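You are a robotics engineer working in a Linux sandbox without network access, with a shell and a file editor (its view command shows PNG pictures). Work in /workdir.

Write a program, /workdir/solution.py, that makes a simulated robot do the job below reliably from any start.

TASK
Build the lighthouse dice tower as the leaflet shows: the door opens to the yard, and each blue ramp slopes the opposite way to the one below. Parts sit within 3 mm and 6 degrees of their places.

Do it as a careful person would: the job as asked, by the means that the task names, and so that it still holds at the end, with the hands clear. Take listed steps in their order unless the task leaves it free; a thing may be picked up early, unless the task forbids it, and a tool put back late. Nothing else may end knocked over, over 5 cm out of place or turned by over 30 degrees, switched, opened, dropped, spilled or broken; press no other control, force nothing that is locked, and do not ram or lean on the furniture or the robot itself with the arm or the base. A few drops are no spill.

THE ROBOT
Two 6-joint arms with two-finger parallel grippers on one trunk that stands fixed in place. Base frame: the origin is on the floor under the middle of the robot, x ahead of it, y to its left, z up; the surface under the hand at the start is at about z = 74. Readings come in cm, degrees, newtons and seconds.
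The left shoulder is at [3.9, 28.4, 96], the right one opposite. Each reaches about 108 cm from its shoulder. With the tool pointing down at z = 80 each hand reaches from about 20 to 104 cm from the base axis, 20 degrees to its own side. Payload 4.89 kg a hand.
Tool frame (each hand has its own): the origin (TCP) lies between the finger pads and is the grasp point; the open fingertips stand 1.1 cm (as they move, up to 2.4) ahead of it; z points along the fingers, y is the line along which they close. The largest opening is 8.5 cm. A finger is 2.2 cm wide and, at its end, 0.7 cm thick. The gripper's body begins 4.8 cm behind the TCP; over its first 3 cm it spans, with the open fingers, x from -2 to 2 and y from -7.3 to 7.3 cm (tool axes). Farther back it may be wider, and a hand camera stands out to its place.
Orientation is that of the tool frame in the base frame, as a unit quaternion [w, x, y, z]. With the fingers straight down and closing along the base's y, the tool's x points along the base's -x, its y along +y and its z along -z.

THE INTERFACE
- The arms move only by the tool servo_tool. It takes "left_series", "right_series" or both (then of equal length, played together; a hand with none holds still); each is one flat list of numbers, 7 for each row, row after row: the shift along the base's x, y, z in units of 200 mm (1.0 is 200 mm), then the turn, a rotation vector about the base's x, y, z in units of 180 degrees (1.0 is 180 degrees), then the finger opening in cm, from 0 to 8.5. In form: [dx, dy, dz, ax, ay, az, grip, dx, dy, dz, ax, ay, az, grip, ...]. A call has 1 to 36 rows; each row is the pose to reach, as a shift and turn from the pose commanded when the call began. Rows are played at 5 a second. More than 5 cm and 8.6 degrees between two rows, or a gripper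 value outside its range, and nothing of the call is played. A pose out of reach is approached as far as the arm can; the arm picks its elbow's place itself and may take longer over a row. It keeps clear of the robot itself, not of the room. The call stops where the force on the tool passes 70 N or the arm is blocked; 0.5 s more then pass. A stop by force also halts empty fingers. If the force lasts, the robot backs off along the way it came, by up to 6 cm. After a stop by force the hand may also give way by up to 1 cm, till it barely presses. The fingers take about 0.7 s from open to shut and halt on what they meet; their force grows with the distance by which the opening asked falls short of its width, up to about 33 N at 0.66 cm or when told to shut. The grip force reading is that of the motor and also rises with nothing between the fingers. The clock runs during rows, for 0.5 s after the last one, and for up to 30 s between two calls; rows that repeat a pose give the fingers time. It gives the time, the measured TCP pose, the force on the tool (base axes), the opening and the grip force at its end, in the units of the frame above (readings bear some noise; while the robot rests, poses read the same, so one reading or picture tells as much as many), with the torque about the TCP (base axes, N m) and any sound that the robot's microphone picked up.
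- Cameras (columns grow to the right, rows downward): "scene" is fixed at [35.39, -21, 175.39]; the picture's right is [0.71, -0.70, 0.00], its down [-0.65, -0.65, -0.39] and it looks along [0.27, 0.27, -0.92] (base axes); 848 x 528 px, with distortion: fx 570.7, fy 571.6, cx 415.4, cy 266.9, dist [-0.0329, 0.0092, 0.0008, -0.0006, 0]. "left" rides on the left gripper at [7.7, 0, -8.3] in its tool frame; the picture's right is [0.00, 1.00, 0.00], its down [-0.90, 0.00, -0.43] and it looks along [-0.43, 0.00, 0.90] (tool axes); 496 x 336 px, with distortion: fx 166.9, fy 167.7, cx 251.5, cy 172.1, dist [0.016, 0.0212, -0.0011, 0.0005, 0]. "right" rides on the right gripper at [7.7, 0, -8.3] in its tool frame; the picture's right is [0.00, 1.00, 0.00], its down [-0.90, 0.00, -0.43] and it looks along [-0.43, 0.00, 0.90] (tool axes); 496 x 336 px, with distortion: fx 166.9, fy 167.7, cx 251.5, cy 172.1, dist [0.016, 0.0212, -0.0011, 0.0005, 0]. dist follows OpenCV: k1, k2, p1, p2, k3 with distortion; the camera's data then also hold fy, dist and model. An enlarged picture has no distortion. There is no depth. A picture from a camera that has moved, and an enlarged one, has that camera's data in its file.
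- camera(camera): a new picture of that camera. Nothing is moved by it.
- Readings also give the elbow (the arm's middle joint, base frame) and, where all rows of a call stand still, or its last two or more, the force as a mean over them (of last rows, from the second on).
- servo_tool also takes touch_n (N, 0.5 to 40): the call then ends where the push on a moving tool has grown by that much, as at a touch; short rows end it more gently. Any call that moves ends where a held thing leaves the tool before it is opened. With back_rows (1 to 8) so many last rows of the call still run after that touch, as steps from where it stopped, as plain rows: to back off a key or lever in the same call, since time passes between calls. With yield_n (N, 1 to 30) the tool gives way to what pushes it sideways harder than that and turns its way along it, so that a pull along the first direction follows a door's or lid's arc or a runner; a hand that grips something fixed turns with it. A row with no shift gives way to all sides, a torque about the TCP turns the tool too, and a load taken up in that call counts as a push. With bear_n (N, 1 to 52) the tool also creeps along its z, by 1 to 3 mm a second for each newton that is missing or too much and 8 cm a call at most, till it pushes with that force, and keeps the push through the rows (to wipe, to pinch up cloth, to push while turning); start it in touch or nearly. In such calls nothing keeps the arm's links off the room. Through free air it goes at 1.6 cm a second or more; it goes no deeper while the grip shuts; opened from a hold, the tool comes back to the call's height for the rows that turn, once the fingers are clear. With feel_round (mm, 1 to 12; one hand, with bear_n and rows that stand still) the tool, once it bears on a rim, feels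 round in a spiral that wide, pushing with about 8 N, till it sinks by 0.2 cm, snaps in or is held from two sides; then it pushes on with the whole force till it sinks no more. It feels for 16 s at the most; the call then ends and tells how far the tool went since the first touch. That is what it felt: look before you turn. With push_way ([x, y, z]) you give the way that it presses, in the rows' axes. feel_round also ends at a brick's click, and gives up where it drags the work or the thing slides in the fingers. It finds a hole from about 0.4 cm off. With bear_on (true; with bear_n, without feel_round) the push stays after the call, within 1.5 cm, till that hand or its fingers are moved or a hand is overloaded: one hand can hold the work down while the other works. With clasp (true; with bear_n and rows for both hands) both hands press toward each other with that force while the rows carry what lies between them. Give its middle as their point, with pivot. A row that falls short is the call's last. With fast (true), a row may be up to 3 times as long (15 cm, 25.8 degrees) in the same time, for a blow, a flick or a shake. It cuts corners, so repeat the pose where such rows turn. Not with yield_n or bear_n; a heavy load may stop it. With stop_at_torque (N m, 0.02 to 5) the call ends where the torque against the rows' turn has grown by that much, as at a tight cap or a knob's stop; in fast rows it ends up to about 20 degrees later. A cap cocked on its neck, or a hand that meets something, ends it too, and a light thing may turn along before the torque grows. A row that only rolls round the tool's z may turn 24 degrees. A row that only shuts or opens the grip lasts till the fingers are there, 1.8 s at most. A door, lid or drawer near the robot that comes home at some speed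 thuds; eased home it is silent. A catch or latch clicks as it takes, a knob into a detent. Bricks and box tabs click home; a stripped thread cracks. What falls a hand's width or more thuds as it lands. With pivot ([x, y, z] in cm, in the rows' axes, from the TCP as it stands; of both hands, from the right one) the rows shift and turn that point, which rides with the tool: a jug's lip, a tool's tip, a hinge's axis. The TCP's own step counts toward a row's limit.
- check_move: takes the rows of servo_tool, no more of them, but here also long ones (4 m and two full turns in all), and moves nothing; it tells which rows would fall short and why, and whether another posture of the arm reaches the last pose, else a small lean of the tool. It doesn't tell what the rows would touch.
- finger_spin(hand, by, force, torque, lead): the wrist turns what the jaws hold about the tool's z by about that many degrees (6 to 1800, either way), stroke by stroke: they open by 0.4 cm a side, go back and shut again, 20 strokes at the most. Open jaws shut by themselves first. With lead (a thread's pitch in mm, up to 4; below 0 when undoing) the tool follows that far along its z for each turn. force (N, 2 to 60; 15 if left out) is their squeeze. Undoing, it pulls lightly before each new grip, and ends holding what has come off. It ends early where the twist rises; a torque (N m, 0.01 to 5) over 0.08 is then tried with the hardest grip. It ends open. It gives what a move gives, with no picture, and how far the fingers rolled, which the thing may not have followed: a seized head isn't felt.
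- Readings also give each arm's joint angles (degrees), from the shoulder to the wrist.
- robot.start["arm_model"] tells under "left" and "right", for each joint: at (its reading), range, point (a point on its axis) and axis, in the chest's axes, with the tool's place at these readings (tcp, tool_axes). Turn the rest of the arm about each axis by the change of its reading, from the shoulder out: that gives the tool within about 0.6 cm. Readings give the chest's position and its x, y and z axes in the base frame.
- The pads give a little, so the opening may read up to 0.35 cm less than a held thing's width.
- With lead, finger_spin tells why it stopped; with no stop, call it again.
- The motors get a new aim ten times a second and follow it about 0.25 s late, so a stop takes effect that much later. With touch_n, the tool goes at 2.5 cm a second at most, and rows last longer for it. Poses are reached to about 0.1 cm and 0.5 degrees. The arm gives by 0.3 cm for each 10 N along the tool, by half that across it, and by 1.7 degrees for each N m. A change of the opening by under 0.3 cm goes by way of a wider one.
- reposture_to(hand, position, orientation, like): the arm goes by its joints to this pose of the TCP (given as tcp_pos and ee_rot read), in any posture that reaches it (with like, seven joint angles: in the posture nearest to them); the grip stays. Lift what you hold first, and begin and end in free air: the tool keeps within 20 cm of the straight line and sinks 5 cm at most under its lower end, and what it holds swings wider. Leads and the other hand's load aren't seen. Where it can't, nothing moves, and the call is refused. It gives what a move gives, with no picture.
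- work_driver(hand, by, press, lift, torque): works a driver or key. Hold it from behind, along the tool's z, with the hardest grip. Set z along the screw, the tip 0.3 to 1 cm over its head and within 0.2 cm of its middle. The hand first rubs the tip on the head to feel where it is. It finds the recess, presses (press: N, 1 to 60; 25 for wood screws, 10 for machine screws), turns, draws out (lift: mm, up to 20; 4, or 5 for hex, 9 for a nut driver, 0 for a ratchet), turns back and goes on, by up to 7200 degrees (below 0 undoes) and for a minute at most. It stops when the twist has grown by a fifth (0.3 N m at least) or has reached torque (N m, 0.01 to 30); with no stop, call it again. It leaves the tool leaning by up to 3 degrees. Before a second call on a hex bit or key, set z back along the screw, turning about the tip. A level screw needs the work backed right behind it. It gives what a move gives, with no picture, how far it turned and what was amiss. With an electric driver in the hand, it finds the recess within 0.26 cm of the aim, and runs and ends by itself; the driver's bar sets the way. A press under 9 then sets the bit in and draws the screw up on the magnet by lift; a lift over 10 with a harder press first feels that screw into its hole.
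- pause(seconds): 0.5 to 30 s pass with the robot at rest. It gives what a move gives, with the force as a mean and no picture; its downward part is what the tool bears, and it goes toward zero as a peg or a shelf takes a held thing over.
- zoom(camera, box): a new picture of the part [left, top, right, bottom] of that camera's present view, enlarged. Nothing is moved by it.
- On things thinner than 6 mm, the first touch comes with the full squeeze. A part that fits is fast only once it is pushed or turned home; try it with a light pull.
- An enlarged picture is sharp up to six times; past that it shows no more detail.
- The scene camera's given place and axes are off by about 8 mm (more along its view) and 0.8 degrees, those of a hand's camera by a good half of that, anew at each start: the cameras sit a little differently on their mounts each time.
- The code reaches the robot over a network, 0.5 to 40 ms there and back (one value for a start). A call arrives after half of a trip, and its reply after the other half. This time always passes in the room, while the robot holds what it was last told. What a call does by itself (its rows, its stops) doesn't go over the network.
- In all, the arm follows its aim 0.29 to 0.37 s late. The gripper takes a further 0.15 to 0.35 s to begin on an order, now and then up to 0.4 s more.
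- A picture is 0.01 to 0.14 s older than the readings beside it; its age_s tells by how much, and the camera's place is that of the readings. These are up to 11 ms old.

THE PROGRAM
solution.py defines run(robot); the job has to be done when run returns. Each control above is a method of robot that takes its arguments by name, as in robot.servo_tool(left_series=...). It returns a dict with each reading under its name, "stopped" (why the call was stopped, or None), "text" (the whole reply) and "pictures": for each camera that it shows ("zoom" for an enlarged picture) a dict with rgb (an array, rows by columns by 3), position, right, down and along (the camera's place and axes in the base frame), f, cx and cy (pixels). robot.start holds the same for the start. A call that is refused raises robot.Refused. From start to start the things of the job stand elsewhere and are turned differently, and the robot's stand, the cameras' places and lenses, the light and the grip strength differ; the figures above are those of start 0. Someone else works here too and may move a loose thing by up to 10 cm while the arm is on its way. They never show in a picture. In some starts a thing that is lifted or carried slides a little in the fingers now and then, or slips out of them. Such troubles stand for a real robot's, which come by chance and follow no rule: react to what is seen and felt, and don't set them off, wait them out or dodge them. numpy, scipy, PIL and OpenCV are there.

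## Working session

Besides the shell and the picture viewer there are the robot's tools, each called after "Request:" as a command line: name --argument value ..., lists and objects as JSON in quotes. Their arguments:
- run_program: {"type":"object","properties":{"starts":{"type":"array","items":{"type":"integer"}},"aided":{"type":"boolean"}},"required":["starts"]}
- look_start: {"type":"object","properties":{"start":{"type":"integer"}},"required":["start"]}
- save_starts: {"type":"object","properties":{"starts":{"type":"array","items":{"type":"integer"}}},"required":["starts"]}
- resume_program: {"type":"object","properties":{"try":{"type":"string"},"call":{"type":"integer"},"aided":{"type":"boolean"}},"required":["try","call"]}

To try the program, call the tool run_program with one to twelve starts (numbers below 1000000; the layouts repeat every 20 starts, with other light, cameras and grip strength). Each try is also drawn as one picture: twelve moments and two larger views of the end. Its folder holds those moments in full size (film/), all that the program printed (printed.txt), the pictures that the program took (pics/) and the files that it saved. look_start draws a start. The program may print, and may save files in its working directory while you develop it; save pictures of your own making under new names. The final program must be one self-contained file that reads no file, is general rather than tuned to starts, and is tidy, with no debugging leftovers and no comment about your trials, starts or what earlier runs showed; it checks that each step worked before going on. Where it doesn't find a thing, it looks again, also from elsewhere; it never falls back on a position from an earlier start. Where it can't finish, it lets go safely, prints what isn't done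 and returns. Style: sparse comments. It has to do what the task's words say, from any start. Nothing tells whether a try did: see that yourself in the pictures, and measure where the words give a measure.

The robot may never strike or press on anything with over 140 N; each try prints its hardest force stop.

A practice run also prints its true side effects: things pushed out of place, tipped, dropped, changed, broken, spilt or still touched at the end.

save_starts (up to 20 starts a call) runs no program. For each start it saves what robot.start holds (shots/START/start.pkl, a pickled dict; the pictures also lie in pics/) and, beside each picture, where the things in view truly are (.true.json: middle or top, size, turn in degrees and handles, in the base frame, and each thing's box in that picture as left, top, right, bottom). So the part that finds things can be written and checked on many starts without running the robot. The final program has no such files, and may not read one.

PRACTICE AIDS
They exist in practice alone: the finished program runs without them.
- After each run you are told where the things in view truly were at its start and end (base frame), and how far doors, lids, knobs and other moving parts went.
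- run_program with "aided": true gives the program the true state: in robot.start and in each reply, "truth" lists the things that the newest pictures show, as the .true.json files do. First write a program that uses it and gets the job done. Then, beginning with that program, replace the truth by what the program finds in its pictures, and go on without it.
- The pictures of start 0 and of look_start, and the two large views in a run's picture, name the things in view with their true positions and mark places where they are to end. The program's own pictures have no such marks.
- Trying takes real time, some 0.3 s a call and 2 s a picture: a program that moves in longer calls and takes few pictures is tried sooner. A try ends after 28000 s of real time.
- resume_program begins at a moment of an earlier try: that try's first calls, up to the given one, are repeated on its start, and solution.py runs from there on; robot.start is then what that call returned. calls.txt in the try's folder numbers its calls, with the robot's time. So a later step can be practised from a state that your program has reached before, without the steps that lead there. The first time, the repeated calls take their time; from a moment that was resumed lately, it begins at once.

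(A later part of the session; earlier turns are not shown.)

```bash
cd /workdir && sed -n 1,420p src/d_task.py
```

```text
# ---------------------------------------------------------------- planning

ABOVE, BELOW = range(-90, 91, 15), [*range(-165, -90, 15), *range(105, 181, 15)]
PLAY = 1.8

# Width of the part, the level that the fingertips reach on it, leans of the tool, and cost.
GRIPS = {DOOR_STOREY: [(5.2, 2.4, ABOVE, 0), (5.2, 2.6, BELOW, 0)],
         WHITE_STOREY: [(5.2, 1.4, ABOVE, 0), (5.2, 2.2, ABOVE, 6)],
         RED_STOREY: [(5.2, 1.4, ABOVE, 0), (5.2, 2.2, ABOVE, 6)],
         DECK: [(5.8, .3, ABOVE, 0), (5.8, 1.8, BELOW, 0), (4.3, 1.4, [0], 10), (4.3, .4, [180], 10),
                (4.3, 1.35, [-15, 15], 14), (4.3, .45, [-165, 165], 14)],
         GALLERY: [(6, .5, ABOVE, 0), (6, 2, BELOW, 0), (6, 1.6, [-15, 0, 15], 8), (6, 1, [-165, 165, 180], 8)],
         LAMP: [(5.2, 3.35, ABOVE, 0), (3.8, 3.2, BELOW, 0)]}


class Hold:
    """A way to hold a part, with the tool's pose in the frame of the part."""

    def __init__(self, width, level, face, lean, cost):
        reach = abs(np.cos(np.radians(lean))) + 1.1 * abs(np.sin(np.radians(lean)))
        pads = rigid(UP * (level + reach if lean in ABOVE else level - reach), (0, 0, face))
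        self.pose = backed(pads @ spin(y=lean) @ FLIP, tip_ahead(width) - 1)
        self.width, self.lean, self.cost = width, lean, cost + (min(abs(lean), 180 - abs(lean)) / 45) ** 2


HOLDS = {shape: [Hold(width, level, face, lean, cost) for width, level, leans, cost in grips
                 for lean, face in product(leans, range(0, 360 // len(shape.alike), 90))
                 if not (shape is DOOR_STOREY and face % 180 and lean in BELOW)]
         for shape, grips in GRIPS.items()}

Plan = namedtuple('Plan', 'cost part pose arm hold stop')


def stopovers(shape):
    """The postures in which a part may be left on the table, the nearest to upright first."""
    sides = on_its_side(shape, {DECK: 70, LAMP: 79}.get(shape, 90))  # a deck left leaning tips over the right way up
    span = 360 // len(shape.alike)
    return [turned([spin()], 45, span), turned(sides, 45), turned(upside_down(shape), 45, span)]


def headroom(top):
    """How high over its seat a part is carried to pass over the top of the tower."""
    return top.high[2] - RISE[top] + 1.6


class Room:
    """What is known of the table, and how the arms can move over it."""

    def __init__(self, robot):
        self.robot = robot
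        self.arms = [Arm(robot, hand) for hand in HANDS]
        self.table = 74.
        self.tower, self.loose, self.fixtures, self.tubs = [], [], [], []
        self.overviews, self.failed = [], []

    def other(self, arm):
        return self.arms[arm is self.arms[0]]

    def arm_for(self, point):
        return self.arms[int(point[1] < 0)]

    def clearance(self, arm, tool, opening, skip=(), seed=None):
        """Joint angles for a tool pose, and the least gap between the arm with its load and anything else."""
        joints = arm.solve(tool, seed)
        if joints is None:
            return None, -9
        hand, links = hand_balls(tool, opening), arm.link_balls(joints)
        balls = np.vstack([hand, links])
        floor = balls[:, 2] - balls[:, 3] - self.table - 1.5 * (balls[:, 3] > 1)
        own = norm(hand[:, None, :3] - links[:5, :3], axis=2) - hand[:, 3:] - links[:5, 3]
        if floor.min() < 0 or own.min() < 0:
            return joints, -9
        if arm.load and arm.load not in skip:
            shape = arm.load.shape
            hull = apply(tool @ arm.load.pose, list(product(*zip(shape.low, shape.middle, shape.high))))
            balls = np.vstack([balls, np.c_[hull, np.zeros(len(hull))]])
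        things = self.tower + self.loose + self.fixtures
        return joints, min((t.gap(balls) for t in things if t not in skip), default=9)

    def strain(self, arm, tool, width, skip=(), steepest=62):
        """What it costs to take or leave a part with the tool at this pose; infinite where it can't be done."""
        slant, skip = tilt(tool @ FLIP), (*skip, arm.load)
        if slant > steepest:
            return np.inf
        joints, least = self.clearance(arm, tool, width, skip)
        for pose in (tool, backed(tool, 3), backed(tool, 6), backed(tool, 9), shifted(tool, UP * 4),
                     shifted(tool, UP * 8)):
            if least < .1:
                return np.inf
            least = min(least, self.clearance(arm, pose, width + PLAY, skip, joints)[1])
        if least < .1:
            return np.inf
        failures = sum(distance(tool, bad) < 2 and abs(tool[:3, 1] @ bad[:3, 1]) > .9 for bad in self.failed)
        awkward = (slant / 15) ** 1.5 + (joints[5] / 140) ** 2 + max(0, 50 - joints[2]) / 12
        hand = np.vstack([hand_balls(backed(tool, length), width + PLAY) for length in (0, 3, 6)])
        brushing = sum(8 * max(0, 1 - tub.gap(hand)) for tub in self.tubs)
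        return awkward + 3 * max(0, 1.5 - least) + 12 * failures + brushing

    def options(self, part, pose, among, steepest=62):
        """Those of the pairs (arm, hold) that suit the part at this pose, each with its cost and best like pose."""
        found = {}
        for (arm, hold), alike in product(among, part.shape.alike):
            cost = hold.cost + self.strain(arm, pose @ alike @ hold.pose, hold.width, [part], steepest)
            if cost < found.get((arm, hold), (np.inf,))[0]:
                found[arm, hold] = cost, pose @ alike
        return found

    def free_spots(self, near):
        """Places of bare table, well away from all things and from each other, the handiest first."""
        spots = grid(34, 84, -34, 34, 2, self.table)
        bare = np.zeros(len(spots))
        for view in self.overviews:
            size = int(10 * view.scale * view.shrink) | 1
            wood = cv2.erode(blur(view.colour(WOOD), 2), np.ones((size, size), np.uint8), borderValue=0)
            bare = np.maximum(bare, view.value_at(wood, spots))
        things = self.tower + self.loose + self.fixtures + self.tubs
        gaps = np.array([min(t.gap(np.array([[*s, 0]])) for t in things) for s in spots + UP])
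        cost = norm(spots[:, :2] - (46, 0), axis=1) + .3 * norm(spots - near, axis=1) - 2 * gaps.clip(0, 10)
        cost += 100 * (bare < .3) + 200 * (gaps < 6)
        chosen = []
        for spot in spots[np.argsort(cost)]:
            if len(chosen) < 3 and all(norm(spot - other) > 9 for other in chosen):
                chosen.append(spot)
        return chosen

    def plans(self, part, seat=None):
        """Ways to bring a part to its seat or else to a free spot, as near to upright as it can be turned."""
        shape, pairs = part.shape, list(product(self.arms, HOLDS[part.shape]))
        here = self.options(part, part.pose, pairs)

        def ending(there, stop=None, more=0):
            return [Plan(here[pair][0] + there[pair][0] + more, part, here[pair][1], *pair, stop) for pair in there]

        found = [] if seat is None else ending(self.options(part, seat, here, 47))
        for rests, spot in product(stopovers(shape), self.free_spots(part.centre) if here and not found else []):
            for stop in (shape.resting(rest, spot) for rest in rests):
                there = self.options(part, stop, here)
                flatter = [pair for pair in pairs if abs(pair[1].lean) <= max(tilt(stop) - 33, 0)]
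                onward = there and self.options(part, stop, flatter)
                if onward:
                    found += ending(there, stop, 20 + min(cost for cost, _ in onward.values()))
            if found:
                break
        return found

    def detours(self, arm, start, end):
        top, way = max(start[2], end[2]), (start - end)[:2]
        if not arm.load:
            yield []
        elif end[2] > start[2] + 2 and norm(way) > 13:
            near = end[:2] + way * 12 / norm(way)
            yield [((*near, start[2]), 1), ((*near, end[2]), 1)]
        for pull, rise in product((0, .15, .3), (0, 4, 9, 15, 22)):
            if top + rise < 118:
                a, b = (p[:2] + pull * ((20, 42 * arm.side) - p[:2]) for p in (start, end))
                yield [((*a, top + rise), pull), ((*b, top + rise), 1 - pull)]
        for length in (5, 10):
            away = start[:2] + way * length / max(norm(way), 1)
            yield [((*away, start[2]), 0), ((*away, top + 3), 1), ((*end[:2], top + 3), 1)]

    def route(self, arm, goal, opening):
        """A clear run of poses from where the arm is to the goal, or None."""
        start, (target, room) = arm.pose, self.clearance(arm, goal, opening)
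        if room < .05:
            return None
        twist = (target - arm.joints)[[0, 5]] @ arm.axes[[0, 5], 2]
        leaving = self.clearance(arm, start, opening, seed=arm.joints)[1]
        for stations in self.detours(arm, start[:3, 3], goal[:3, 3]):
            joints = arm.joints
            for pose in sweep(start, goal, 2, stations, twist):
                joints, gap = self.clearance(arm, pose, opening, seed=joints)
                needed = min(1.3, leaving - .1 + .2 * distance(pose, start), room - .1 + .2 * distance(pose, goal))
                if joints is None or gap < needed:
                    break
            else:
                return sweep(start, goal, 3.5 if arm.load else 4.5, stations, twist)
        return None

    def go(self, arm, goals, opening=None):
        """Takes the arm to the first of the goals to which there is a way."""
        for goal in goals:
            poses = self.route(arm, goal, arm.reading('opening') if opening is None else opening)
            if poses:
                return arm.play(poses, opening)
        raise Trouble(f'no clear way for the {arm.hand} arm')

    def park(self, arm):
        rest = placed(FLIP, (44, 50 * arm.side, self.table + 36))
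        if distance(arm.pose, rest) > 1:
            self.go(arm, [rest])

    def visit(self, arm, goals, opening=None):
        self.park(self.other(arm))
        self.go(arm, goals, opening)


# ---------------------------------------------------------------- the job

DOORWAY = .11
NUDGES = [[(0, 0), (0, 0)],
          [(0, 0), (.08, 0), (-.08, 0), (0, .08), (0, -.08)],
          [(0, 0), (.1, .1), (-.1, -.1), (.1, -.1), (-.1, .1)],
          [(0, 0), (.18, 0), (-.18, 0), (0, .18), (0, -.18)],
          [(0, 0), (.06, .06), (-.06, -.06), (.06, -.06), (-.06, .06)]]


class Lookout(Room):
    """Finds the things and keeps track of them."""

    def __init__(self, robot):
        super().__init__(robot)
        self.ghosts, self.surveys, self.calibrated = [], 0, False

    @property
    def steps_left(self):
        return STEPS[max(len(self.tower), 1) - 1:]

    @property
    def missing(self):
        needed = Counter(shape for shape, _ in self.steps_left)
        return needed - Counter(part.shape for part in self.loose)

    def seat(self):
        """Where the next part belongs: on the tower's top as last seen, turned as the leaflet shows."""
        top, wanted = self.tower[-1], bearing(self.tower[0].pose[:, 0]) + self.steps_left[0][1]
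        turn = 90 * round(wrap(wanted - bearing(top.pose[:, 0])) / 90)
        return levelled(top.pose) @ rigid(UP * RISE[top.shape], (0, 0, turn))

    def survey(self):
        """Near and wide pictures of the whole table from above, from other places each time."""
        along, across = ((0, 23), (-6, 11), (5, 34), (-3, 0))[self.surveys % 4]
        self.surveys += 1
        near, wide = [], []
        for arm in self.arms:
            for x, ahead in ((42, 44), (58, 66), (74, 88)):
                y = across * arm.side
                self.visit(arm, [placed(FLIP, (x + along - back, y, self.table + 38)) for back in (0, 5, 10, 20)], 8.5)
                near.append(arm.look((ahead + along, y, self.table + 1), (62, 42), self.tower[1:]))
                if x > 50:
                    wide.append(arm.look((66, y + 15 * arm.side, self.table), (90, 60), self.tower[1:]))
        self.overviews = near
        return near, wide

    def find_yard(self, views):
        positions = grid(34, 100, -44, 44, 1.2, self.table)
        felt = np.max([v.value_at(blur(v.colour(FELT), 5 * v.scale * v.shrink), positions) for v in views], 0)
        pose, rating = search_large(YARD, views, positions[felt > .04], [spin(z=a) for a in range(0, 360, 12)])
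        if rating < .28:
            raise Trouble('the dice yard is not in sight')
        return levelled(pose)

    def find_leaflet(self, views):
        facing = [spin(z=a) @ LEAFLET_LEAN for a in range(-36, 37, 6)]
        pose, rating = search_large(LEAFLET, views, grid(60, 110, -40, 40, 1.5, self.table), facing)
        if rating > .25:
            self.fixtures = [Thing(LEAFLET, pose)]

    def find_tubs(self, views):
        facing = [spin(z=a) for a in range(0, 180, 10)]
        found = [search_large(TUB, views, grid(40, 100, 20, 75, 1.5, self.table) * (1, side, 1), facing)
                 for side in (1, -1)]
        self.tubs = [Thing(TUB, pose) for pose, rating in found if rating > .3]

    def calibrate(self, overviews):
        """Finds how the hand cameras sit, from pictures of the yard from several sides."""
        yard, close = self.tower[0], []
        for arm in self.arms[::-1]:
            views = []
            for yaw, lean, roll, off, length in ((0, 0, 0, 12, 34), (0, 30, 0, 22, 26), (0, 0, 25 * arm.side, 24, 27),
                                                 (80, 0, 0, 20, 28), (-80, 0, 0, 20, 28)):
                self.visit(arm, [arm.aimed(yard.centre, length + more, yaw * part, lean + tip, roll, off)
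                                 for part, tip, more in product((1, .6), (0, 15), (0, 6))])
                views.append(arm.look(yard.centre, 25))
            pose = fit(YARD, jitter(YARD, yard.pose, views[:1], (.7, .7, .7, 0, 0, 2)), views[:1], spread=STANDING)
            for count in (2, 3, 5):
                pose = fit(YARD, pose, views[:count], (1, 1, .7, .5, .4, .3, .2), STANDING, [arm.mount])
            close += views
        pose = fit(YARD, pose, close + overviews, (.5, .4, .3, .3, .2, .2, .15, .1, .1, .07), STANDING,
                   [arm.mount for arm in self.arms])
        if sorted(likeness(YARD, pose, view) for view in close)[2] < SURE:
            for arm in self.arms:
                arm.mount[:] = np.eye(4)
            raise Trouble('the pictures of the yard do not agree')
        yard.pose, self.table, self.calibrated = levelled(pose), pose[2, 3], True

    def credit(self, thing, score):
        """A candidate's score, cut where something else is known to be or nothing was found before."""
        yard, ball = self.tower[0], np.array([[*thing.centre, 0]])
        if (any(norm(thing.centre - part.centre) < 3.5 for part in self.loose)
                or any(fixture.gap(ball) < 1 for fixture in self.fixtures)
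                or norm((thing.centre - yard.pose[:3, 3])[:2]) < 4):
            return 0
        if thing.shape is DECK and yard.gap(np.array([[*thing.centre[:2], self.table + 1, 0]])) < 0:
            score *= .8
        return score * .85 ** sum(g.shape is thing.shape and norm(g.centre - thing.centre) < 3 for g in self.ghosts)

    def candidates(self, views, positions, tumbled):
        """The (thing, score) that the pictures suggest for the missing parts, the likeliest first."""
        found = [(Thing(shape, grounded(shape, pose, view, self.table)),
                  score * colour_share(shape, pose, view) ** .2 * (1 if tilt(pose) < 30 else .9))
                 for view, shape in product(views, self.missing) for pose, score in
                 search(shape, view, positions + UP * .45, postures(shape, tumbled), 5 if shape is DECK else 4)]
        return sorted(found, key=lambda pair: -self.credit(*pair))

    def take_stock(self, views):
        for thing, score in self.candidates(views, self.whole_table(), False):
            if self.missing[thing.shape] and self.credit(thing, score) > PLAUSIBLE:
                thing.sure = thing.shape is not DOOR_STOREY and tilt(thing.pose) < 5
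                self.loose.append(thing)

    def track_down(self, views, positions):
        """Takes close looks at the likeliest places of the missing parts, and adds those that are there."""
        tried = []
        for thing, score in self.candidates(views, positions, True):
            if (not self.missing[thing.shape] or self.credit(thing, score) < FAINT or len(tried) > 3
                    or any(t.shape is thing.shape and norm(t.centre - thing.centre) < 3 for t in tried)):
                continue
            arm = self.arm_for(thing.centre)
            way = bearing(thing.centre - arm.pivots[0]) + 50 * (len(self.ghosts) % 3 - 1)
            with suppress(Trouble):
                view = self.close_view(arm, thing, [way + a for a in (0, 60, -60, 120, -120)], 14, (22, 30))
                pose, score = locate(thing.shape, thing.pose, view)
                if score > SURE + MARGIN and self.credit(Thing(thing.shape, pose), score):
                    self.loose.append(Thing(thing.shape, pose))
                    continue
            tried.append(thing)
        self.ghosts += tried

    def whole_table(self):
        return grid(24, 108, -56, 56, .6, self.table)

    def get_bearings(self):
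        for arm in self.arms:
            arm.glide(placed(arm.pose, (*arm.pose[:2, 3], max(arm.pose[2, 3], self.table + 34))), 4.5)
        near, wide = self.survey()
        self.tower = [Thing(YARD, self.find_yard(near))]
        self.find_leaflet(near)
        self.calibrate(near)
        self.find_leaflet(near)
        self.find_tubs(wide)
        self.take_stock(near)
        self.track_down(near, self.whole_table())

    def look_around(self, point):
        """Looks for missing parts within a hand's span of the point."""
        arm = self.arm_for(point)
        way = bearing(point - arm.pivots[0])
        self.visit(arm, [arm.aimed(point, length, way + yaw, lean, off=16)
                         for length, lean, yaw in product((34, 42), (0, 15, 30), (0, 60, -60))], 8.5)
        positions = grid(point[0] - 16, point[0] + 16, point[1] - 16, point[1] + 16, .6, self.table)
        self.track_down([arm.look(point, 38, self.tower[1:])], positions)

    def seek_anew(self, part):
        self.loose.remove(part)
        self.look_around(part.centre)
        self.ghosts.append(part)

    def inspect(self, arm, part):
        """A close look at a loose part. Tells whether it is still about where it was."""
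        pose, score = locate(part.shape, part.pose, arm.look(part.centre, 11), MARGIN * part.sure)
        if score < SURE:
            self.seek_anew(part)
            return False
        pose = part.shape.nearest_alike(pose, part.pose)
        part.sure &= norm(turn_between(pose, part.pose)) < 30
        part.pose = pose
        return True

    def close_view(self, arm, part, ways, field=11, slants=(42, 32)):
        """A slanting picture of a part, taken along one of these bearings past the other things."""
        others = [thing for thing in self.loose + self.tower[1:] if thing is not part]
        points = apply(part.pose, part.shape.points[::8])

        def hidden(tool):
            eye = (tool @ arm.camera)[:3, 3]
            clear = [in_sight(apply(inv(t.pose), points), apply(inv(t.pose), eye), t.shape.faces) for t in others]
            return round(4 * (1 - np.all(clear, axis=0).mean()))

        self.visit(arm, sorted((arm.aimed(part.centre, length, way + yaw, lean, off=slant - lean)
                                for lean, length, slant, yaw, way in
                                product((0, 20), (20, 26, 33), slants, (0, 20, -20), ways)), key=hidden), 8.5)
        return arm.look(part.centre, field, others)

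    def find_way_up(self, arm, part):
        """Looks at a part from the side, and sets its pose to the twin that suits the picture best."""
        shape = part.shape
        ways = [bearing(part.pose[:3, 1]) + a for a in QUARTERS[::2 if shape is DECK else 1]]
        view = self.close_view(arm, part, sorted(ways, key=lambda way: abs(wrap(way))))
        best = best_of(track(shape, part.pose, view, 8))
        for _ in range(1 if shape is DOOR_STOREY else 2):
            best = best_of([best] + twins(shape, best[0], view))
        if best[1] > SURE:
            part.pose = best[0]
        return best[1] > SURE

    def find_door(self, arm, part):
        """Looks at the walls of the upright door storey in turn, and sets its pose by the one with the door."""
        guesses = []
        for pose in [part.pose @ spin(z=quarter) for quarter in (0, 180, 90, 270)]:
            try:
                view = self.close_view(arm, part, [bearing(-pose[:3, 0])])
                pose, _ = best_of(track(part.shape, pose, view, 4))
                guesses.append((pose, doorway(pose, view)))
            except Trouble:
                guesses.append((pose, DOORWAY / 2))
            if guesses[-1][1] > DOORWAY:
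                break
        part.pose = best_of(guesses)[0]

    def look_from_side(self, arm, part):
        """Settles what a view from above leaves open, if the arm can get there. Tells whether the part is there."""
        if part.shape in TWINS and not part.sure and abs(part.pose[2, 2]) > .8:
            with suppress(Trouble):
                if not self.find_way_up(arm, part):
                    return False
                if part.shape is DOOR_STOREY and tilt(part.pose) < 90:
                    self.find_door(arm, part)
                part.sure = True
```

```bash
cd /workdir && sed -n 420,701p src/d_task.py
```

```text
                part.sure = True
        return True

    def look_in_hand(self, arm, hops=2, sure=True):
        """Measures how the load sits between the fingers. Tells whether it has stayed as it was."""
        shape, tool = arm.load.shape, arm.pose
        view, expected = arm.look(apply(tool, arm.load.centre), 10, with_load=False), tool @ arm.load.pose

        def clamped(pose):
            local = inv(tool) @ pose
            askew = abs(local[1, 2]) if shape is LAMP else norm(np.sort(abs(local[1, :3]))[:2])
            return askew < .1 and abs(shape.centre(local)[1]) < .5

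        found = track(shape, expected, view, hops)
        found += [] if sure else twins(shape, best_of(found)[0], view, MARGIN)
        found = [pair for pair in found if clamped(pair[0])]
        for turn, (x, z) in product((0, 15, -15, 35, -35), ((0, .8), (0, -.8), (.8, 0), (-.8, 0), (0, 2))):
            if best_of(found)[1] < GOOD:
                pose, score = polish(shape, tool @ rigid((x, 0, z), (0, turn, 0)) @ arm.load.pose, view)
                found.append((pose, (score - .03) * clamped(pose)))
        pose, score = best_of(found)
        if score < SURE - MARGIN:
            raise Trouble(f'the {shape.name} cannot be made out in the hand')
        pose = shape.nearest_alike(pose, expected)
        arm.load.pose = inv(tool) @ pose
        return distance(pose, expected) < .4 and norm(turn_between(pose, expected)) < 3.5

    def sight_tower(self, arm, tool):
        """Measures the tower's top from beside the pose of the tool that is to set the load on."""
        top = self.tower[-1]
        points, back = apply(top.pose, top.shape.points), np.cross(tool[:3, 1], UP)
        points = points[norm(points - self.seat()[:3, 3], axis=1) < 4.5]
        ranked = []
        for rise, far, side in product((0, 3, 7), (4, 6, 8, 10, -4), (0, 7, -7)):
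            pose = shifted(tool, UP * (headroom(top.shape) + rise) + back * far + tool[:3, 1] * side)
            camera = pose @ arm.camera
            local = apply(inv(camera), points)
            seen = (abs(local[:, :2]) < local[:, 2:] * (1.1, .85)).all(1)
            for faces, at in arm.blockers(pose):
                seen &= in_sight(apply(inv(at), points), apply(inv(at), camera[:3, 3]), faces)
            ranked.append((pose, seen.mean() - .012 * distance(pose, tool)))
        self.visit(arm, [pose for pose, _ in sorted(ranked, key=lambda pair: -pair[1])])
        view = arm.look(self.seat()[:3, 3], 13 if top.shape is YARD else 10, self.tower[-2:-1])
        starts = [top.pose @ rigid((x, y, 0)) for x, y in product((-.3, 0, .3), repeat=2)]
        starts.append(jitter(top.shape, top.pose, [view], (.4, .4, .05, 0, 0, 2)))
        fits = [fit(top.shape, start, [view], REACHES[1:], SLIDING) for start in starts]
        pose, score = best_of((pose, likeness(top.shape, pose, view) - .1 * distance(pose, top.pose)) for pose in fits)
        if score < SURE or abs(pose[2, 3] - top.pose[2, 3]) > .3:
            raise Trouble('the top of the tower is not where it was')
        top.pose = levelled(pose)

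    def check_top(self, arm, thorough=False):
        """Tells whether the top part is there at all. If it is missing or askew, it no longer counts as built."""
        top = self.tower[-1]
        view = arm.look(top.centre, 11, self.tower[-2:-1])
        found = track(top.shape, top.pose, view, 8)
        pose, score = best_of(found + twins(top.shape, best_of(found)[0], view, MARGIN))
        there = score > SURE and top.shape.centre(pose)[2] > top.centre[2] - 2
        if not there:
            pose, score = locate(top.shape, top.pose, view)
            there = score > GOOD and top.shape.centre(pose)[2] > top.centre[2] - 2
        if there:
            top.pose = pose
            if top.shape is DOOR_STOREY or thorough or tilt(pose) > 8:
                self.look_from_side(arm, top)
        self.tower.pop()
        seat = self.seat()
        pose = top.shape.nearest_alike(top.pose, seat)
        if there and (abs(pose - seat)[:3, 3] < (.4, .4, .24)).all() and norm(turn_between(pose, seat)) < 4:
            self.tower.append(Thing(top.shape, placed(levelled(pose), (*pose[:2, 3], seat[2, 3]))))
        elif there:
            self.loose.append(top)
        return there

    def recount(self, most, least):
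        """Looks for the top of a tower of this many parts, then of fewer. Tells whether it found one."""
        arm, axis, known = self.arm_for(self.tower[0].centre), self.tower[0].pose[:2, 3], len(self.tower)
        self.loose = [part for part in self.loose if norm(part.centre[:2] - axis) > 4]
        while self.steps_left and len(self.tower) <= most:
            self.tower.append(Thing(self.steps_left[0][0], self.seat()))
        while len(self.tower) > max(least, 1):
            self.visit(arm, [arm.aimed(self.tower[-1].centre, length, yaw)
                             for length, yaw in product((19, 24, 30), (0, 40, -40))], 8.5)
            if self.check_top(arm, len(self.tower) > known):
                return True
        return False

    def refind_yard(self):
        views = self.survey()[0]
        pose = self.find_yard(views)
        arm, views = self.arm_for(pose[:3, 3]), []
        for yaw in (50, -50):
            self.visit(arm, [arm.aimed(YARD.centre(pose), length, yaw, off=20) for length in (48, 52)])
            views.append(arm.look(YARD.centre(pose), 25))
        pose = jitter(YARD, placed(pose, (*pose[:2, 3], self.table)), views, (.5, .5, 0, 0, 0, 2))
        self.tower = [Thing(YARD, levelled(fit(YARD, pose, views, spread=(3, 3, .01, .01, .01, 20))))]


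class Builder(Lookout):
    def __init__(self, robot):
        super().__init__(robot)
        self.highest, self.lost_at = 0, None

    def choose(self, parts):
        """The plan for the handiest of these like parts or, if none can be taken, for a part that is in the way."""
        plans, seat = [], self.seat()
        for part in sorted(parts, key=lambda p: distance(p.pose, seat)):
            if part.shape is LAMP and 8 < tilt(part.pose) < 172:
                part.pose = part.pose @ spin(z=bearing(part.pose[2]))
            if all(plan.cost > 10 for plan in plans):
                plans += self.plans(part, seat)
        for other in sorted(self.loose, key=lambda p: norm(p.centre - parts[0].centre)):
            if not plans and other not in parts and norm(other.centre - parts[0].centre) < 11:
                plans = self.plans(other)
        if not plans:
            self.seek_anew(parts[0])
            raise Trouble(f'no way to take the {parts[0].shape.name}')
        return min(plans, key=lambda plan: plan.cost + distance(plan.pose, seat) / 4)

    def pick(self, plan):
        """Takes the part and lifts it. Tells whether it was where the plan had it."""
        _, part, part.pose, arm, hold, _ = plan
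        planned = part.pose @ hold.pose
        self.visit(arm, [backed(planned, 9)], hold.width + PLAY)
        if not self.inspect(arm, part):
            return False
        tool = part.pose @ hold.pose
        if (distance(tool, planned) > 1.5 or norm(turn_between(tool, planned)) > 12
                or self.strain(arm, tool, hold.width, [part], 66) == np.inf):
            return False
        arm.glide(backed(tool, 6))
        if not arm.glide(backed(tool, .6), .5, touch=4) or not arm.glide(tool, .2, touch=4):
            if distance(arm.pose, tool) > .5:
                self.failed.append(tool)
                arm.glide(backed(arm.pose, 6))
                raise Trouble(f'the fingers met something on the way to the {part.shape.name}')
        arm.set_grip(0)
        if abs(arm.reading('opening') - hold.width) > .4:
            self.failed.append(tool)
            arm.set_grip(max(hold.width + PLAY, arm.reading('opening') + 1))
            arm.glide(backed(arm.pose, 7))
            raise Trouble(f'the fingers did not close on the {part.shape.name}')
        self.loose.remove(part)
        arm.load, arm.span = Thing(part.shape, inv(arm.pose) @ part.pose), hold.width
        arm.load.pose[1, 3] -= arm.load.centre[1]
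        arm.glide(shifted(arm.pose, UP * 7.5), 1.5)
        self.look_in_hand(arm, 8, part.sure)
        return True

    def let_go(self, arm):
        thing = Thing(arm.load.shape, arm.pose @ arm.load.pose)
        arm.load = None
        arm.set_grip(arm.span + PLAY)
        arm.glide(backed(arm.pose, 7), 1.5)
        return thing

    def set_down(self, arm, choices):
        """Sets the load on the table at one of the poses of the first choice that has any within reach."""
        shape = arm.load.shape
        for rests in choices:
            tools = [rest @ alike @ inv(arm.load.pose) for rest in rests for alike in shape.alike]
            costs = [self.strain(arm, shifted(tool, UP * .4), arm.span, steepest=70) for tool in tools]
            if np.isfinite(costs).any():
                break
        self.visit(arm, [shifted(tools[k], UP * 5) for k in np.argsort(costs) if costs[k] < np.inf])
        above = arm.pose
        if arm.glide(shifted(above, -UP * 4), .5, touch=3):
            arm.glide(shifted(above, -UP * 6.2), .15, touch=3)
        self.loose.append(self.let_go(arm))

    def setting(self, arm, height=0., nudge=(0, 0)):
        """The tool pose that has the load this high over its seat."""
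        return shifted(self.seat() @ inv(arm.load.pose), (*nudge, height))

    def choose_way_round(self, arm):
        shape = arm.load.shape
        poses = [arm.load.pose @ alike for alike in shape.alike]
        costs = [self.strain(arm, self.seat() @ inv(pose), arm.span, steepest=55) for pose in poses]
        if min(costs) == np.inf:
            raise Trouble(f'the {shape.name} cannot be set on as it is held')
        arm.load.pose = poses[np.argmin(costs)]

    def insert(self, arm):
        """Sets the load onto the tower, feeling whether it goes all the way down."""
        above = headroom(self.tower[-1].shape)
        for nudges in NUDGES:
            self.choose_way_round(arm)
            self.sight_tower(arm, self.setting(arm))
            if not self.look_in_hand(arm):
                continue
            arm.glide(self.setting(arm, above))
            if not arm.glide(self.setting(arm, LIP + .5), .4, touch=3):
                arm.glide(shifted(arm.pose, UP * .8))
            for nudge in nudges:
                if not self.look_in_hand(arm):
                    break
                ready = self.setting(arm, LIP + .3, nudge)
                if arm.pose[2, 3] < ready[2, 3] - .1:
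                    arm.glide(placed(arm.pose, (*arm.pose[:2, 3], ready[2, 3])))
                arm.settle(ready)
                arm.glide(shifted(arm.pose, -UP * (LIP + .7)), .12, touch=2.5)
                if arm.pose[2, 3] - self.setting(arm)[2, 3] < .25:
                    return
                arm.glide(shifted(arm.pose, UP * .5), .25)
            arm.glide(shifted(arm.pose, UP * max(1, self.setting(arm, above)[2, 3] - arm.pose[2, 3])), 1)
        raise Trouble(f'the {arm.load.shape.name} does not go on')

    def centre_on_yard(self, arm):
        """Takes up the play of the joint toward the yard's axis, so that the tower does not drift off it."""
        off = (self.tower[0].pose - arm.pose @ arm.load.pose)[:3, 3] * (1, 1, 0)
        if len(self.tower) > 1 and norm(off) > .06:
            arm.glide(shifted(arm.pose, off.clip(-.12, .12)))

    def advance(self):
        """Brings the next part onto the tower, or one move nearer to it."""
        shape = self.steps_left[0][0]
        parts = [part for part in self.loose if part.shape is shape]
        if not parts:
            raise Trouble(f'the {shape.name} is not in sight')
        for part in parts:
            if not self.look_from_side(self.arm_for(part.centre), part):
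                return self.seek_anew(part)
        plan = self.choose(parts)
        arm = plan.arm
        if not self.pick(plan):
            return
        if plan.stop is not None:
            return self.set_down(arm, [[plan.stop]])
        self.highest = max(self.highest, len(self.tower))
        self.insert(arm)
        self.centre_on_yard(arm)
        self.tower.append(self.let_go(arm))
        if not self.check_top(arm):
            raise Trouble(f'the {shape.name} is not on the tower')

    def review(self):
        """After a mishap: finds what stands of the tower, and the parts that are missing."""
        built = len(self.tower) - 1
        if not self.recount(self.highest, built):
            self.refind_yard()
            self.recount(self.highest, 1)
        if self.missing and self.lost_at is not None:
            self.look_around(self.lost_at)
        self.lost_at = None
        if self.missing:
            self.track_down(self.survey()[0], self.whole_table())

    def free_hands(self):
        for arm in self.arms:
            if arm.dropped:
                self.lost_at, arm.load = np.r_[arm.pose[:2, 3], self.table + 2], None
                arm.set_grip(arm.span + PLAY)
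            if arm.load:
                shape, spots = arm.load.shape, self.free_spots(arm.pose[:3, 3])
                self.set_down(arm, [[shape.resting(rest, spot) for spot, rest in product(spots, rests)]
                                    for rests in stopovers(shape) + [turned([FLIP @ arm.load.pose], 45)]])

    def work(self):
        fault, troubles, in_doubt = None, 0, False
        for _ in range(90):
            if not self.steps_left and not in_doubt or troubles > 14:
                break
            try:
                self.free_hands()
                if not self.calibrated:
                    self.get_bearings()
                elif in_doubt:
                    self.review()
                else:
                    self.advance()
                in_doubt = False
            except (Trouble, self.robot.Refused) as trouble:
                fault, troubles, in_doubt = trouble, troubles + 1, True
        for step in (self.free_hands, *(partial(self.park, arm) for arm in self.arms)):
            with suppress(Trouble, self.robot.Refused):
                step()
        if self.steps_left or in_doubt:
            print(f'Not done: {fault}. Still to be set on:', ', '.join(shape.name for shape, _ in self.steps_left))


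def run(robot):
    Builder(robot).work()
```

```bash
cd /workdir && cat src/b_see.py; cat sm.py lg.sh dev/ed.py
```

```text
# ---------------------------------------------------------------- pictures

def sample(image, pixels):
    pixels = np.asarray(pixels, np.float32)
    return cv2.remap(image, pixels[..., 0], pixels[..., 1], cv2.INTER_LINEAR)


def blur(image, sigma):
    return cv2.GaussianBlur(image, (0, 0), sigma)


def camera_pose(picture):
    axes = np.transpose([picture['right'], picture['down'], picture['along']])
    return rigid(picture['position'], Rotation.from_matrix(axes).as_rotvec(degrees=True))


def white_balance(rgb):
    """Gains that give the wooden table its usual tint."""
    logs = np.log(blur(rgb.astype(np.float32), 2) + 4).reshape(-1, 3)
    a, b = logs[:, 0] - logs[:, 1], logs[:, 2] - logs[:, 1]
    wood = (a > .02) & (a < .35) & (b < -.08) & (abs(b + 1.7 * a) < .2) & (logs[:, 1] > np.median(logs[:, 1]))
    if wood.mean() < .05:
        return np.ones(3)
    return np.exp(np.clip((.16 - np.median(a[wood]), 0, -.3 - np.median(b[wood])), -.12, .12))


class View:
    """An enlarged picture. Its scale is in pixels per cm at the things of interest."""

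    def __init__(self, picture, depth, mount, blockers=(), gains=1.):
        self.given, self.mount, self.blockers = camera_pose(picture), mount, list(blockers)
        self.focal, self.centre = picture['f'], np.array([picture['cx'], picture['cy']])
        self.scale = self.focal / depth
        rgb = (picture['rgb'] * gains).astype(np.float32)
        self.size = np.array(rgb.shape[1::-1])
        self.image = blur(rgb, max(.6, self.scale / 45))
        self.shrink = min(1, 9 / self.scale)
        small = cv2.resize(rgb, None, fx=self.shrink, fy=self.shrink, interpolation=cv2.INTER_AREA)
        logs, scale = np.log(blur(small, .5) + 4), self.scale * self.shrink
        self.colours = self.colour_maps(logs, scale)
        gx, gy = (cv2.Sobel(logs, cv2.CV_32F, *order, scale=1 / 8) for order in ((1, 0), (0, 1)))
        lean = (gy * gy - gx * gx).sum(2), -2 * (gx * gy).sum(2)
        lean = [a / (np.hypot(*lean) + .006) for a in lean]
        self.grain = {width: [blur(a, width * scale) for a in lean] for width in (.12, .28, .7)}

    @staticmethod
    def colour_maps(logs, scale):
        a, b, light = logs[..., 0] - logs[..., 1], logs[..., 2] - logs[..., 1], logs[..., 1]
        above = light - blur(light, 2.5 * scale)
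        grey = ramp(np.hypot(1.3 * a, b), .3, .15)
        wood = ramp(a, 0, .08) * ramp(-b, .02, .16) * ramp(abs(b + 1.7 * a), .4, .2)
        sliver = ramp(b - a / 2 - blur(b - a / 2, scale), .15, .4) * ramp(b - a / 2, .05, .25)
        return [np.maximum(ramp(b, .35, .55) * ramp(-a, .05, .25), sliver),
                ramp(b, .15, .3) * ramp(-a, .25, .4),
                ramp(np.minimum(-a, -b), .03, .22),
                ramp(np.minimum(a, a - b), .35, .6),
                cv2.dilate(ramp(-b - abs(a), .4, .65), np.ones((5, 5), np.uint8)),
                wood,
                grey,
                ramp(np.hypot(1.3 * a, b), .45, .25) * ramp(above, 0, .25),
                np.maximum(grey * ramp(above, .5, .1), wood * ramp(light - np.median(light), -.8, -1.2))]

    @property
    def pose(self):
        return self.given @ self.mount

    def pixels(self, local):
        return local[..., :2] / np.maximum(local[..., 2:], .1) * self.focal + self.centre

    def project(self, points):
        return self.pixels(apply(inv(self.pose), points))

    def eye(self, pose):
        return apply(inv(pose), self.pose[:3, 3])

    def holds(self, pixels, margin=3):
        return ((pixels > margin) & (pixels < self.size - 1 - margin)).all(-1)

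    def colour(self, kind):
        return self.colours[kind] if kind >= 0 else 1 - self.colours[~kind]

    def look_up(self, maps, x, y):
        """The maps' values along the rays (x, y, 1), and whether those lie in the picture."""
        u, v = (a * float(self.focal * self.shrink) + float((c + .5) * self.shrink - .5)
                for a, c in zip((x, y), self.centre))
        inside = (u > 1) & (v > 1) & (u < maps[0].shape[1] - 2) & (v < maps[0].shape[0] - 2)
        return [cv2.remap(m, u, v, cv2.INTER_LINEAR) for m in maps], inside

    def value_at(self, image, points):
        x, y, z = apply(inv(self.pose), points).T[:, None].astype(np.float32)
        return self.look_up([image], x / z, y / z)[0][0][0]

    def open_to(self, points):
        clear = self.holds(self.project(points))
        for faces, pose in self.blockers:
            clear &= in_sight(apply(inv(pose), points), self.eye(pose), faces)
        return clear


def rate(shape, poses, views, width):
    """How well each of many poses suits the blurred edges and the colours of the pictures."""
    kinds = np.unique(shape.colours)
    edge, colour = np.zeros((2, len(poses))), np.zeros((2, len(poses), len(kinds)))
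    points, tangents, spots = (np.c_[a, np.full(len(a), w)].T.astype(np.float32) for a, w in
                               ((shape.points[shape.sparse], 1), (shape.tangents[shape.sparse], 0), (shape.spots, 1)))
    for view, first in product(views, range(0, len(poses), 500)):
        batch = slice(first, first + 500)
        local = (inv(view.pose) @ poses[batch])[:, :3].astype(np.float32)
        eyes = -(local[:, :, :3] * local[:, :, 3:]).sum(1) - shape.middle.astype(np.float32)
        sight = (eyes @ SIGHTS.T).argmax(1)
        (x, y, z), (dx, dy, dz), (sx, sy, sz) = ((local.transpose(1, 0, 2).reshape(-1, 4) @ a).reshape(3, len(local), -1)
                                                 for a in (points, tangents, spots))
        x, y, sx, sy = x / z, y / z, sx / sz, sy / sz
        dx, dy = dx - dz * x, dy - dz * y
        (along, askew), inside = view.look_up(view.grain[width], x, y)
        seen = shape.edge_sight[sight] * inside
        edge[0, batch] += (seen * (along * (dx * dx - dy * dy) + askew * 2 * dx * dy)).sum(1)
        edge[1, batch] += (seen * (dx * dx + dy * dy)).sum(1)
        seen = shape.spot_sight[sight]
        for k, kind in enumerate(kinds):
            own = shape.colours == kind
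            (value,), inside = view.look_up([view.colour(kind)], sx[:, own], sy[:, own])
            colour[:, batch, k] += (seen[:, own] * inside * value).sum(1), (seen[:, own] * inside).sum(1)
    return (edge[0] / (edge[1] + 10) + .1).clip(0) * agreement((colour[0] + .4) / (colour[1] + .8))


def best_of(found):
    return max(found, key=lambda pair: pair[1], default=(None, 0))


def agreement(shares):
    return (shares.prod(-1) * shares.min(-1)) ** (1 / (shares.shape[-1] + 1))


def match_edges(shape, pose, view, reach):
    """Seeks each visible edge point across its edge. Gives points, normals, offsets in pixels and weights."""
    local = inv(view.pose) @ pose
    which = shape.edges_seen(inv(local)[:3, 3]) & view.open_to(apply(pose, shape.points))
    points = shape.points[which]
    if len(points) < 2:
        return np.zeros((0, 3)), np.zeros((0, 2)), np.zeros(0), np.zeros(0)
    pixels = view.pixels(apply(local, points))
    along = view.pixels(apply(local, points + .01 * shape.tangents[which])) - pixels
    length = norm(along, axis=1) + 1e-9
    along /= length[:, None]
    across = along[:, ::-1] * (1, -1)
    reach = max(2., reach * view.scale)
    steps = np.arange(-np.ceil(reach) - 1.5, np.ceil(reach) + 2, .5)
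    line = pixels[:, None] + across[:, None] * steps[:, None]
    profile = np.mean([sample(view.image, line + along[:, None] * k * max(1, .05 * view.scale))
                       for k in range(-2, 3)], axis=0)
    slope = norm((profile[:, 2:] - profile[:, :-2]) / (profile.mean(1, keepdims=True) + 10), axis=2)
    slope *= max(1, view.scale / 15)
    before, here, after, steps = slope[:, :-2], slope[:, 1:-1], slope[:, 2:], steps[2:-2]
    merit = (here > before) * (here >= after) * np.sqrt(here) * np.exp(-(steps / reach) ** 2 * 1.5)
    pick = np.arange(len(points)), merit.argmax(1)
    bend = np.minimum(before[pick] - 2 * here[pick] + after[pick], -1e-9)
    offsets = steps[pick[1]] + np.clip(.25 * (before[pick] - after[pick]) / bend, -.5, .5)
    weights = (merit[pick] > 0) * ramp(here[pick], .02, .12) * ramp(length * 100 / view.scale, .1, .6)
    return points, across, offsets, weights


GOOD, SURE, PLAUSIBLE, FAINT, MARGIN = .65, .52, .38, .2, .06
REACHES = (.3, .2, .15, .1, .1, .07, .07)
LOOSE, STANDING, SLIDING = (3, 3, 3, 20, 20, 20), (3, 3, 3, .01, .01, 20), (3, 3, .1, .01, .01, 20)


def fit(shape, pose, views, reaches=REACHES, spread=LOOSE, mounts=()):
    """Draws the shape's edges onto those in the pictures. The given camera mounts are corrected with it."""
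    prior = 1 / (np.r_[spread, [.7] * 6 * len(mounts)].reshape(-1, 2, 3) * [[1], [np.pi / 180]]).ravel() ** 2
    moved = np.zeros(len(prior))
    for reach in reaches:
        matches = []
        for view in views:
            points, across, offsets, weights = match_edges(shape, pose, view, reach)
            local = inv(view.pose) @ pose
            at = apply(local, points)
            pull = np.c_[across, -(across * at[:, :2]).sum(1) / at[:, 2]] * view.focal / at[:, 2:]
            own = pull @ local[:3, :3]
            rows = [own, np.cross(points - shape.middle, own)]
            rows += [-np.c_[pull, np.cross(at, pull)] * (mount is view.mount) for mount in mounts]
            matches.append((np.hstack(rows), offsets, weights, np.full(len(at), max(.6, reach * view.scale / 3))))
        rows, offsets, weights, bounds = map(np.concatenate, zip(*matches))
        step = np.zeros(len(prior))
        for slack in (2, 1.4, 1, 1):
            trust = weights / (1 + ((offsets - rows @ step) / (slack * bounds)) ** 2) ** 2 / (3 * bounds) ** 2
            step = np.linalg.solve(rows.T * trust @ rows + np.diag(prior), rows.T @ (trust * offsets) - prior * moved)
        moved += step
        changes = [rigid(s[:3], np.degrees(s[3:])) for s in step.reshape(-1, 6)]
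        pose = pose @ rigid(shape.middle) @ changes[0] @ rigid(-shape.middle)
        for mount, change in zip(mounts, changes[1:]):
            mount[:] = mount @ change
    return pose


def edge_share(shape, pose, view):
    points, _, offsets, weights = match_edges(shape, pose, view, .1)
    pixels = view.project(apply(pose, points)) / view.scale
    shares = 1 / np.exp(-(cdist(pixels, pixels) / .12) ** 2).sum(1)
    found = shares * weights * np.exp(-(offsets / max(1, .06 * view.scale)) ** 2)
    cut_off = shape.edges_seen(view.eye(pose)) & ~view.holds(view.project(apply(pose, shape.points)))
    return found.sum() / (15 + shares.sum() + (shape is not YARD) * cut_off.sum())


def colour_share(shape, pose, view):
    spots = apply(pose, shape.spots)
    seen = view.open_to(spots) & in_sight(shape.spots, view.eye(pose), shape.faces)
    shares = [np.r_[view.value_at(view.colour(kind), spots[seen & (shape.colours == kind)]), .5].mean()
              for kind in np.unique(shape.colours[seen])]
    return agreement(np.array(shares or [0]))


def likeness(shape, pose, view):
    """From 0 to 1: the share of the edges that are there, lessened where the colours do not agree."""
    return edge_share(shape, pose, view) * colour_share(shape, pose, view) ** .3


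def jitter(shape, pose, views, spread, widths=(.28, .28, .28, .12, .12), count=300):
    """Homes in on the best pose nearby by drawing ever tighter clouds of poses."""
    draws = np.random.default_rng(0)
    mean, cover = np.zeros(6), np.diag(np.square(spread))
    for width in widths:
        steps = draws.multivariate_normal(mean, cover, count)
        steps[0] = mean
        poses = np.tile(pose, (count, 1, 1))
        poses[:, :3, :3] = Rotation.from_rotvec(steps[:, 3:], degrees=True).as_matrix() @ pose[:3, :3]
        poses[:, :3, 3] = shape.centre(pose) + steps[:, :3] - poses[:, :3, :3] @ shape.middle
        order = np.argsort(-rate(shape, poses, views, width))[:count // 12]
        mean, cover = steps[order].mean(0), .2 * cover + np.cov(steps[order].T)
    return poses[order[0]]


def polish(shape, pose, view, hops=0):
    """The best pose near a rough one, and its likeness. A ramp is tried facing all four ways."""
    def better(best, start, reaches=REACHES):
        tried = fit(shape, start, [view], reaches)
        return best_of([best, (tried, likeness(shape, tried, view))])

    best = better((pose, -1), jitter(shape, pose, [view], (.4, .4, .4, 6, 6, 6)))
    if tilt(pose) < 25:
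        best = better(best, jitter(shape, levelled(pose), [view], (.4, .4, .4, 0, 0, 6)))
    for step in np.random.default_rng(0).normal(size=(hops, 7)) * (.15, .15, .1, 6, 6, 1, .03):
        start = best[0] @ rigid(UP * shape.high + step[:3], step[3:6]) @ rigid(-UP * shape.high)
        best = better(best, shifted(start, (shape.centre(start) - view.pose[:3, 3]) * step[6]))
    if shape is DECK:
        for start in [best[0] @ spin(z=a) for a in QUARTERS[1:]]:
            best = better(best, start, (.15, .1, .07))
    return best


def track(shape, pose, view, hops):
    """Candidates (pose, likeness) for a thing that is thought to have kept its pose."""
    near = fit(shape, pose, [view])
    return [(near, likeness(shape, near, view) + .01), polish(shape, pose, view, hops)]


def twins(shape, pose, view, margin=0):
    """Candidates (pose, likeness) among the twins of a pose, marked down by the margin."""
    return [(twin, score - margin)
            for turn in TWINS.get(shape, ()) for twin, score in track(shape, pose @ turn, view, 0)]


def doorway(pose, view):
    """By how much both jambs are greener than the gap, if the door of the storey faces +x."""
    points = [(2.59, side * y, z) for side in (-1, 1) for y in (2.05, 1.1) for z in np.linspace(.7, 1.7, 7)]
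    logs = np.log(sample(view.image, view.project(apply(pose, points))[None])[0] + 4)
    green = (logs @ (-.5, 1, -.5)).reshape(2, 2, -1)
    return np.median(green[:, 0] - green[:, 1], axis=1).min()


def on_its_side(shape, lean=90, step=90):
    return [spin(y=lean) @ spin(z=a) for a in range(0, 360 // len(shape.alike), step)]


def upside_down(shape):
    return [] if shape in (WHITE_STOREY, RED_STOREY) else [spin(y=159 if shape is DECK else 180)]


def turned(rests, step, span=360):
    return [spin(z=a) @ rest for rest in rests for a in range(0, span, step)]


def postures(shape, tumbled):
    """The ways in which a loose part may rest on the table, each with its turns about the vertical."""
    rests = [spin(y=79)] if shape is LAMP else on_its_side(shape) if tumbled else []
    if tumbled:
        rests += upside_down(shape) + ([spin(y=119) @ spin(z=180)] if shape is DECK else [])
    return [turned([spin()], 15, 360 // len(shape.alike))] + [turned([rest], 15) for rest in rests]


def leanings(shape):
    """The ways in which a part may lean on something else."""
    return [turned(on_its_side(shape, lean, 30), 15) for lean in range(30, 151 if upside_down(shape) else 91, 30)]


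def spread_over(shape, orientations, positions):
    poses = np.tile([shape.resting(o, (0, 0, 0)) for o in orientations], (len(positions), 1, 1, 1))
    poses[..., :3, 3] += positions[:, None]
    return poses.reshape(-1, 4, 4)


def grid(x0, x1, y0, y1, step, z):
    x, y = np.meshgrid(np.arange(x0, x1 + 1e-6, step), np.arange(y0, y1 + 1e-6, step))
    return np.c_[x.ravel(), y.ravel(), np.full(x.size, z)]


def peaks(shape, poses, scores, count, apart=3.5):
    centres = poses[:, :3, :3] @ shape.middle + poses[:, :3, 3]
    scores, best = scores.copy(), []
    while len(best) < count and len(scores) and scores.max() > .06:
        k = scores.argmax()
        best.append(poses[k])
        scores[norm(centres - centres[k], axis=1) < apart] = 0
    return best


def grounded(shape, pose, view, table):
    """Slides a pose along the line of sight until it rests on the table or on something flat."""
    ray = shape.centre(pose) - view.pose[:3, 3]
    height = apply(pose, shape.corners)[:, 2].min() - table
    return shifted(pose, ray / ray[2] * (np.clip(height, 0, 1.5) - height))


def search(shape, view, positions, ways, count=1, hops=0):
    """Candidates (pose, likeness) for a part that rests near one of the positions in one of these ways."""
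    positions = positions[view.holds(view.project(positions + UP * shape.middle[2]), 2 * view.scale)]
    for kind in np.unique(shape.colours[shape.colours >= 0]):
        if len(positions) and kind != YELLOW:
            nearby = blur(view.colour(kind), 1.8 * view.scale * view.shrink)
            positions = positions[view.value_at(nearby, positions + UP * shape.middle[2]) > .035]
    found = []
    for orientations in ways if len(positions) else []:
        poses = spread_over(shape, orientations, positions)
        found += [polish(shape, pose, view, hops)
                  for pose in peaks(shape, poses, rate(shape, poses, [view], .28), count)]
    return found


def locate(shape, pose, view, margin=0):
    """The best (pose, likeness) near a pose or, if they beat that by the margin, of all poses on the same spot."""
    near = best_of(track(shape, pose, view, 14))
    if near[1] > GOOD and tilt(near[0]) < 8:
        return near
    x, y, _ = shape.centre(pose)
    nearby = grid(x - 2, x + 2, y - 2, y + 2, .5, apply(pose, shape.corners)[:, 2].min())
    found = search(shape, view, nearby, postures(shape, True) + leanings(shape), hops=6)
    found += twins(shape, best_of([near] + found)[0], view)
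    return best_of([near] + [(other, score - margin) for other, score in found])


def search_large(shape, views, positions, orientations):
    """The best (pose, rating) of a thing on the table that may span several pictures."""
    if not len(positions):
        return None, 0
    poses = np.tile(orientations, (len(positions), 1, 1, 1))
    poses[..., :3, 3] = positions[:, None]
    poses = poses.reshape(-1, 4, 4)
    rough = peaks(shape, poses, rate(shape, poses, views, .7), 4)
    fine = [jitter(shape, p, views, (1, 1, .3, 0, 0, 4), (.7, .7, .7, .28, .28)) for p in rough]
    return best_of((pose, rate(shape, pose[None], views, .28)[0]) for pose in fine)
import sys,glob,re,collections
for run in sorted(glob.glob(f'/workdir/runs/{sys.argv[1]}_start*')):
    L=open(run+'/log.txt').read().split('\n'); n=0; tries=[]; low=[]
    for l in L:
        if 'CHOSE' in l: n=0
        if 'settled' in l: n+=1
        if 'INSERTED' in l: tries.append(n)
        m=re.search(r'\] +(\w+) .*like ([\d.]+)',l)
        if m and float(m[2])<.6 and 'False' not in l: low.append(f"{m[1]}@{l[1:5].split()[0]}:{m[2]}")
    print('==',run.split('start')[1],L[-2][:20],'tries',tries,'low',*low[:8])
    ev=[re.sub(' +',' ',l)[:125] for l in L if re.search('INJECT|tracked|TROUBLE|SOUND|STOPPED|SET DOWN|SLID|Traceback|Error|inspect False',l)]
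    for l in ev[:int(sys.argv[2]) if len(sys.argv)>2 else 8]: print('    ',l)
#!/bin/sh
# lg.sh run start [from-call] [to-call]
awk -v a=${3:-0} -v b=${4:-9999} '{n=substr($0,2,4)+0} n>=a&&n<=b' /workdir/runs/$1_start$2/log.txt | grep -v 'settled' | sed -e 's/  */ /g' | cut -c1-160
g,b,c,d,z=('/workdir/src/'+n for n in ('a_geom.py','b_see.py','c_arm.py','d_task.py','z_debug.py'))
def sub(f,a,b):
    s=open(f).read(); assert s.count(a)==1,(f,a,s.count(a)); open(f,'w').write(s.replace(a,b))
def between(f,a,b,new):
    s=open(f).read(); i=s.index(a); j=s.index(b,i) if b else len(s); open(f,'w').write(s[:i]+new+s[j:])
```

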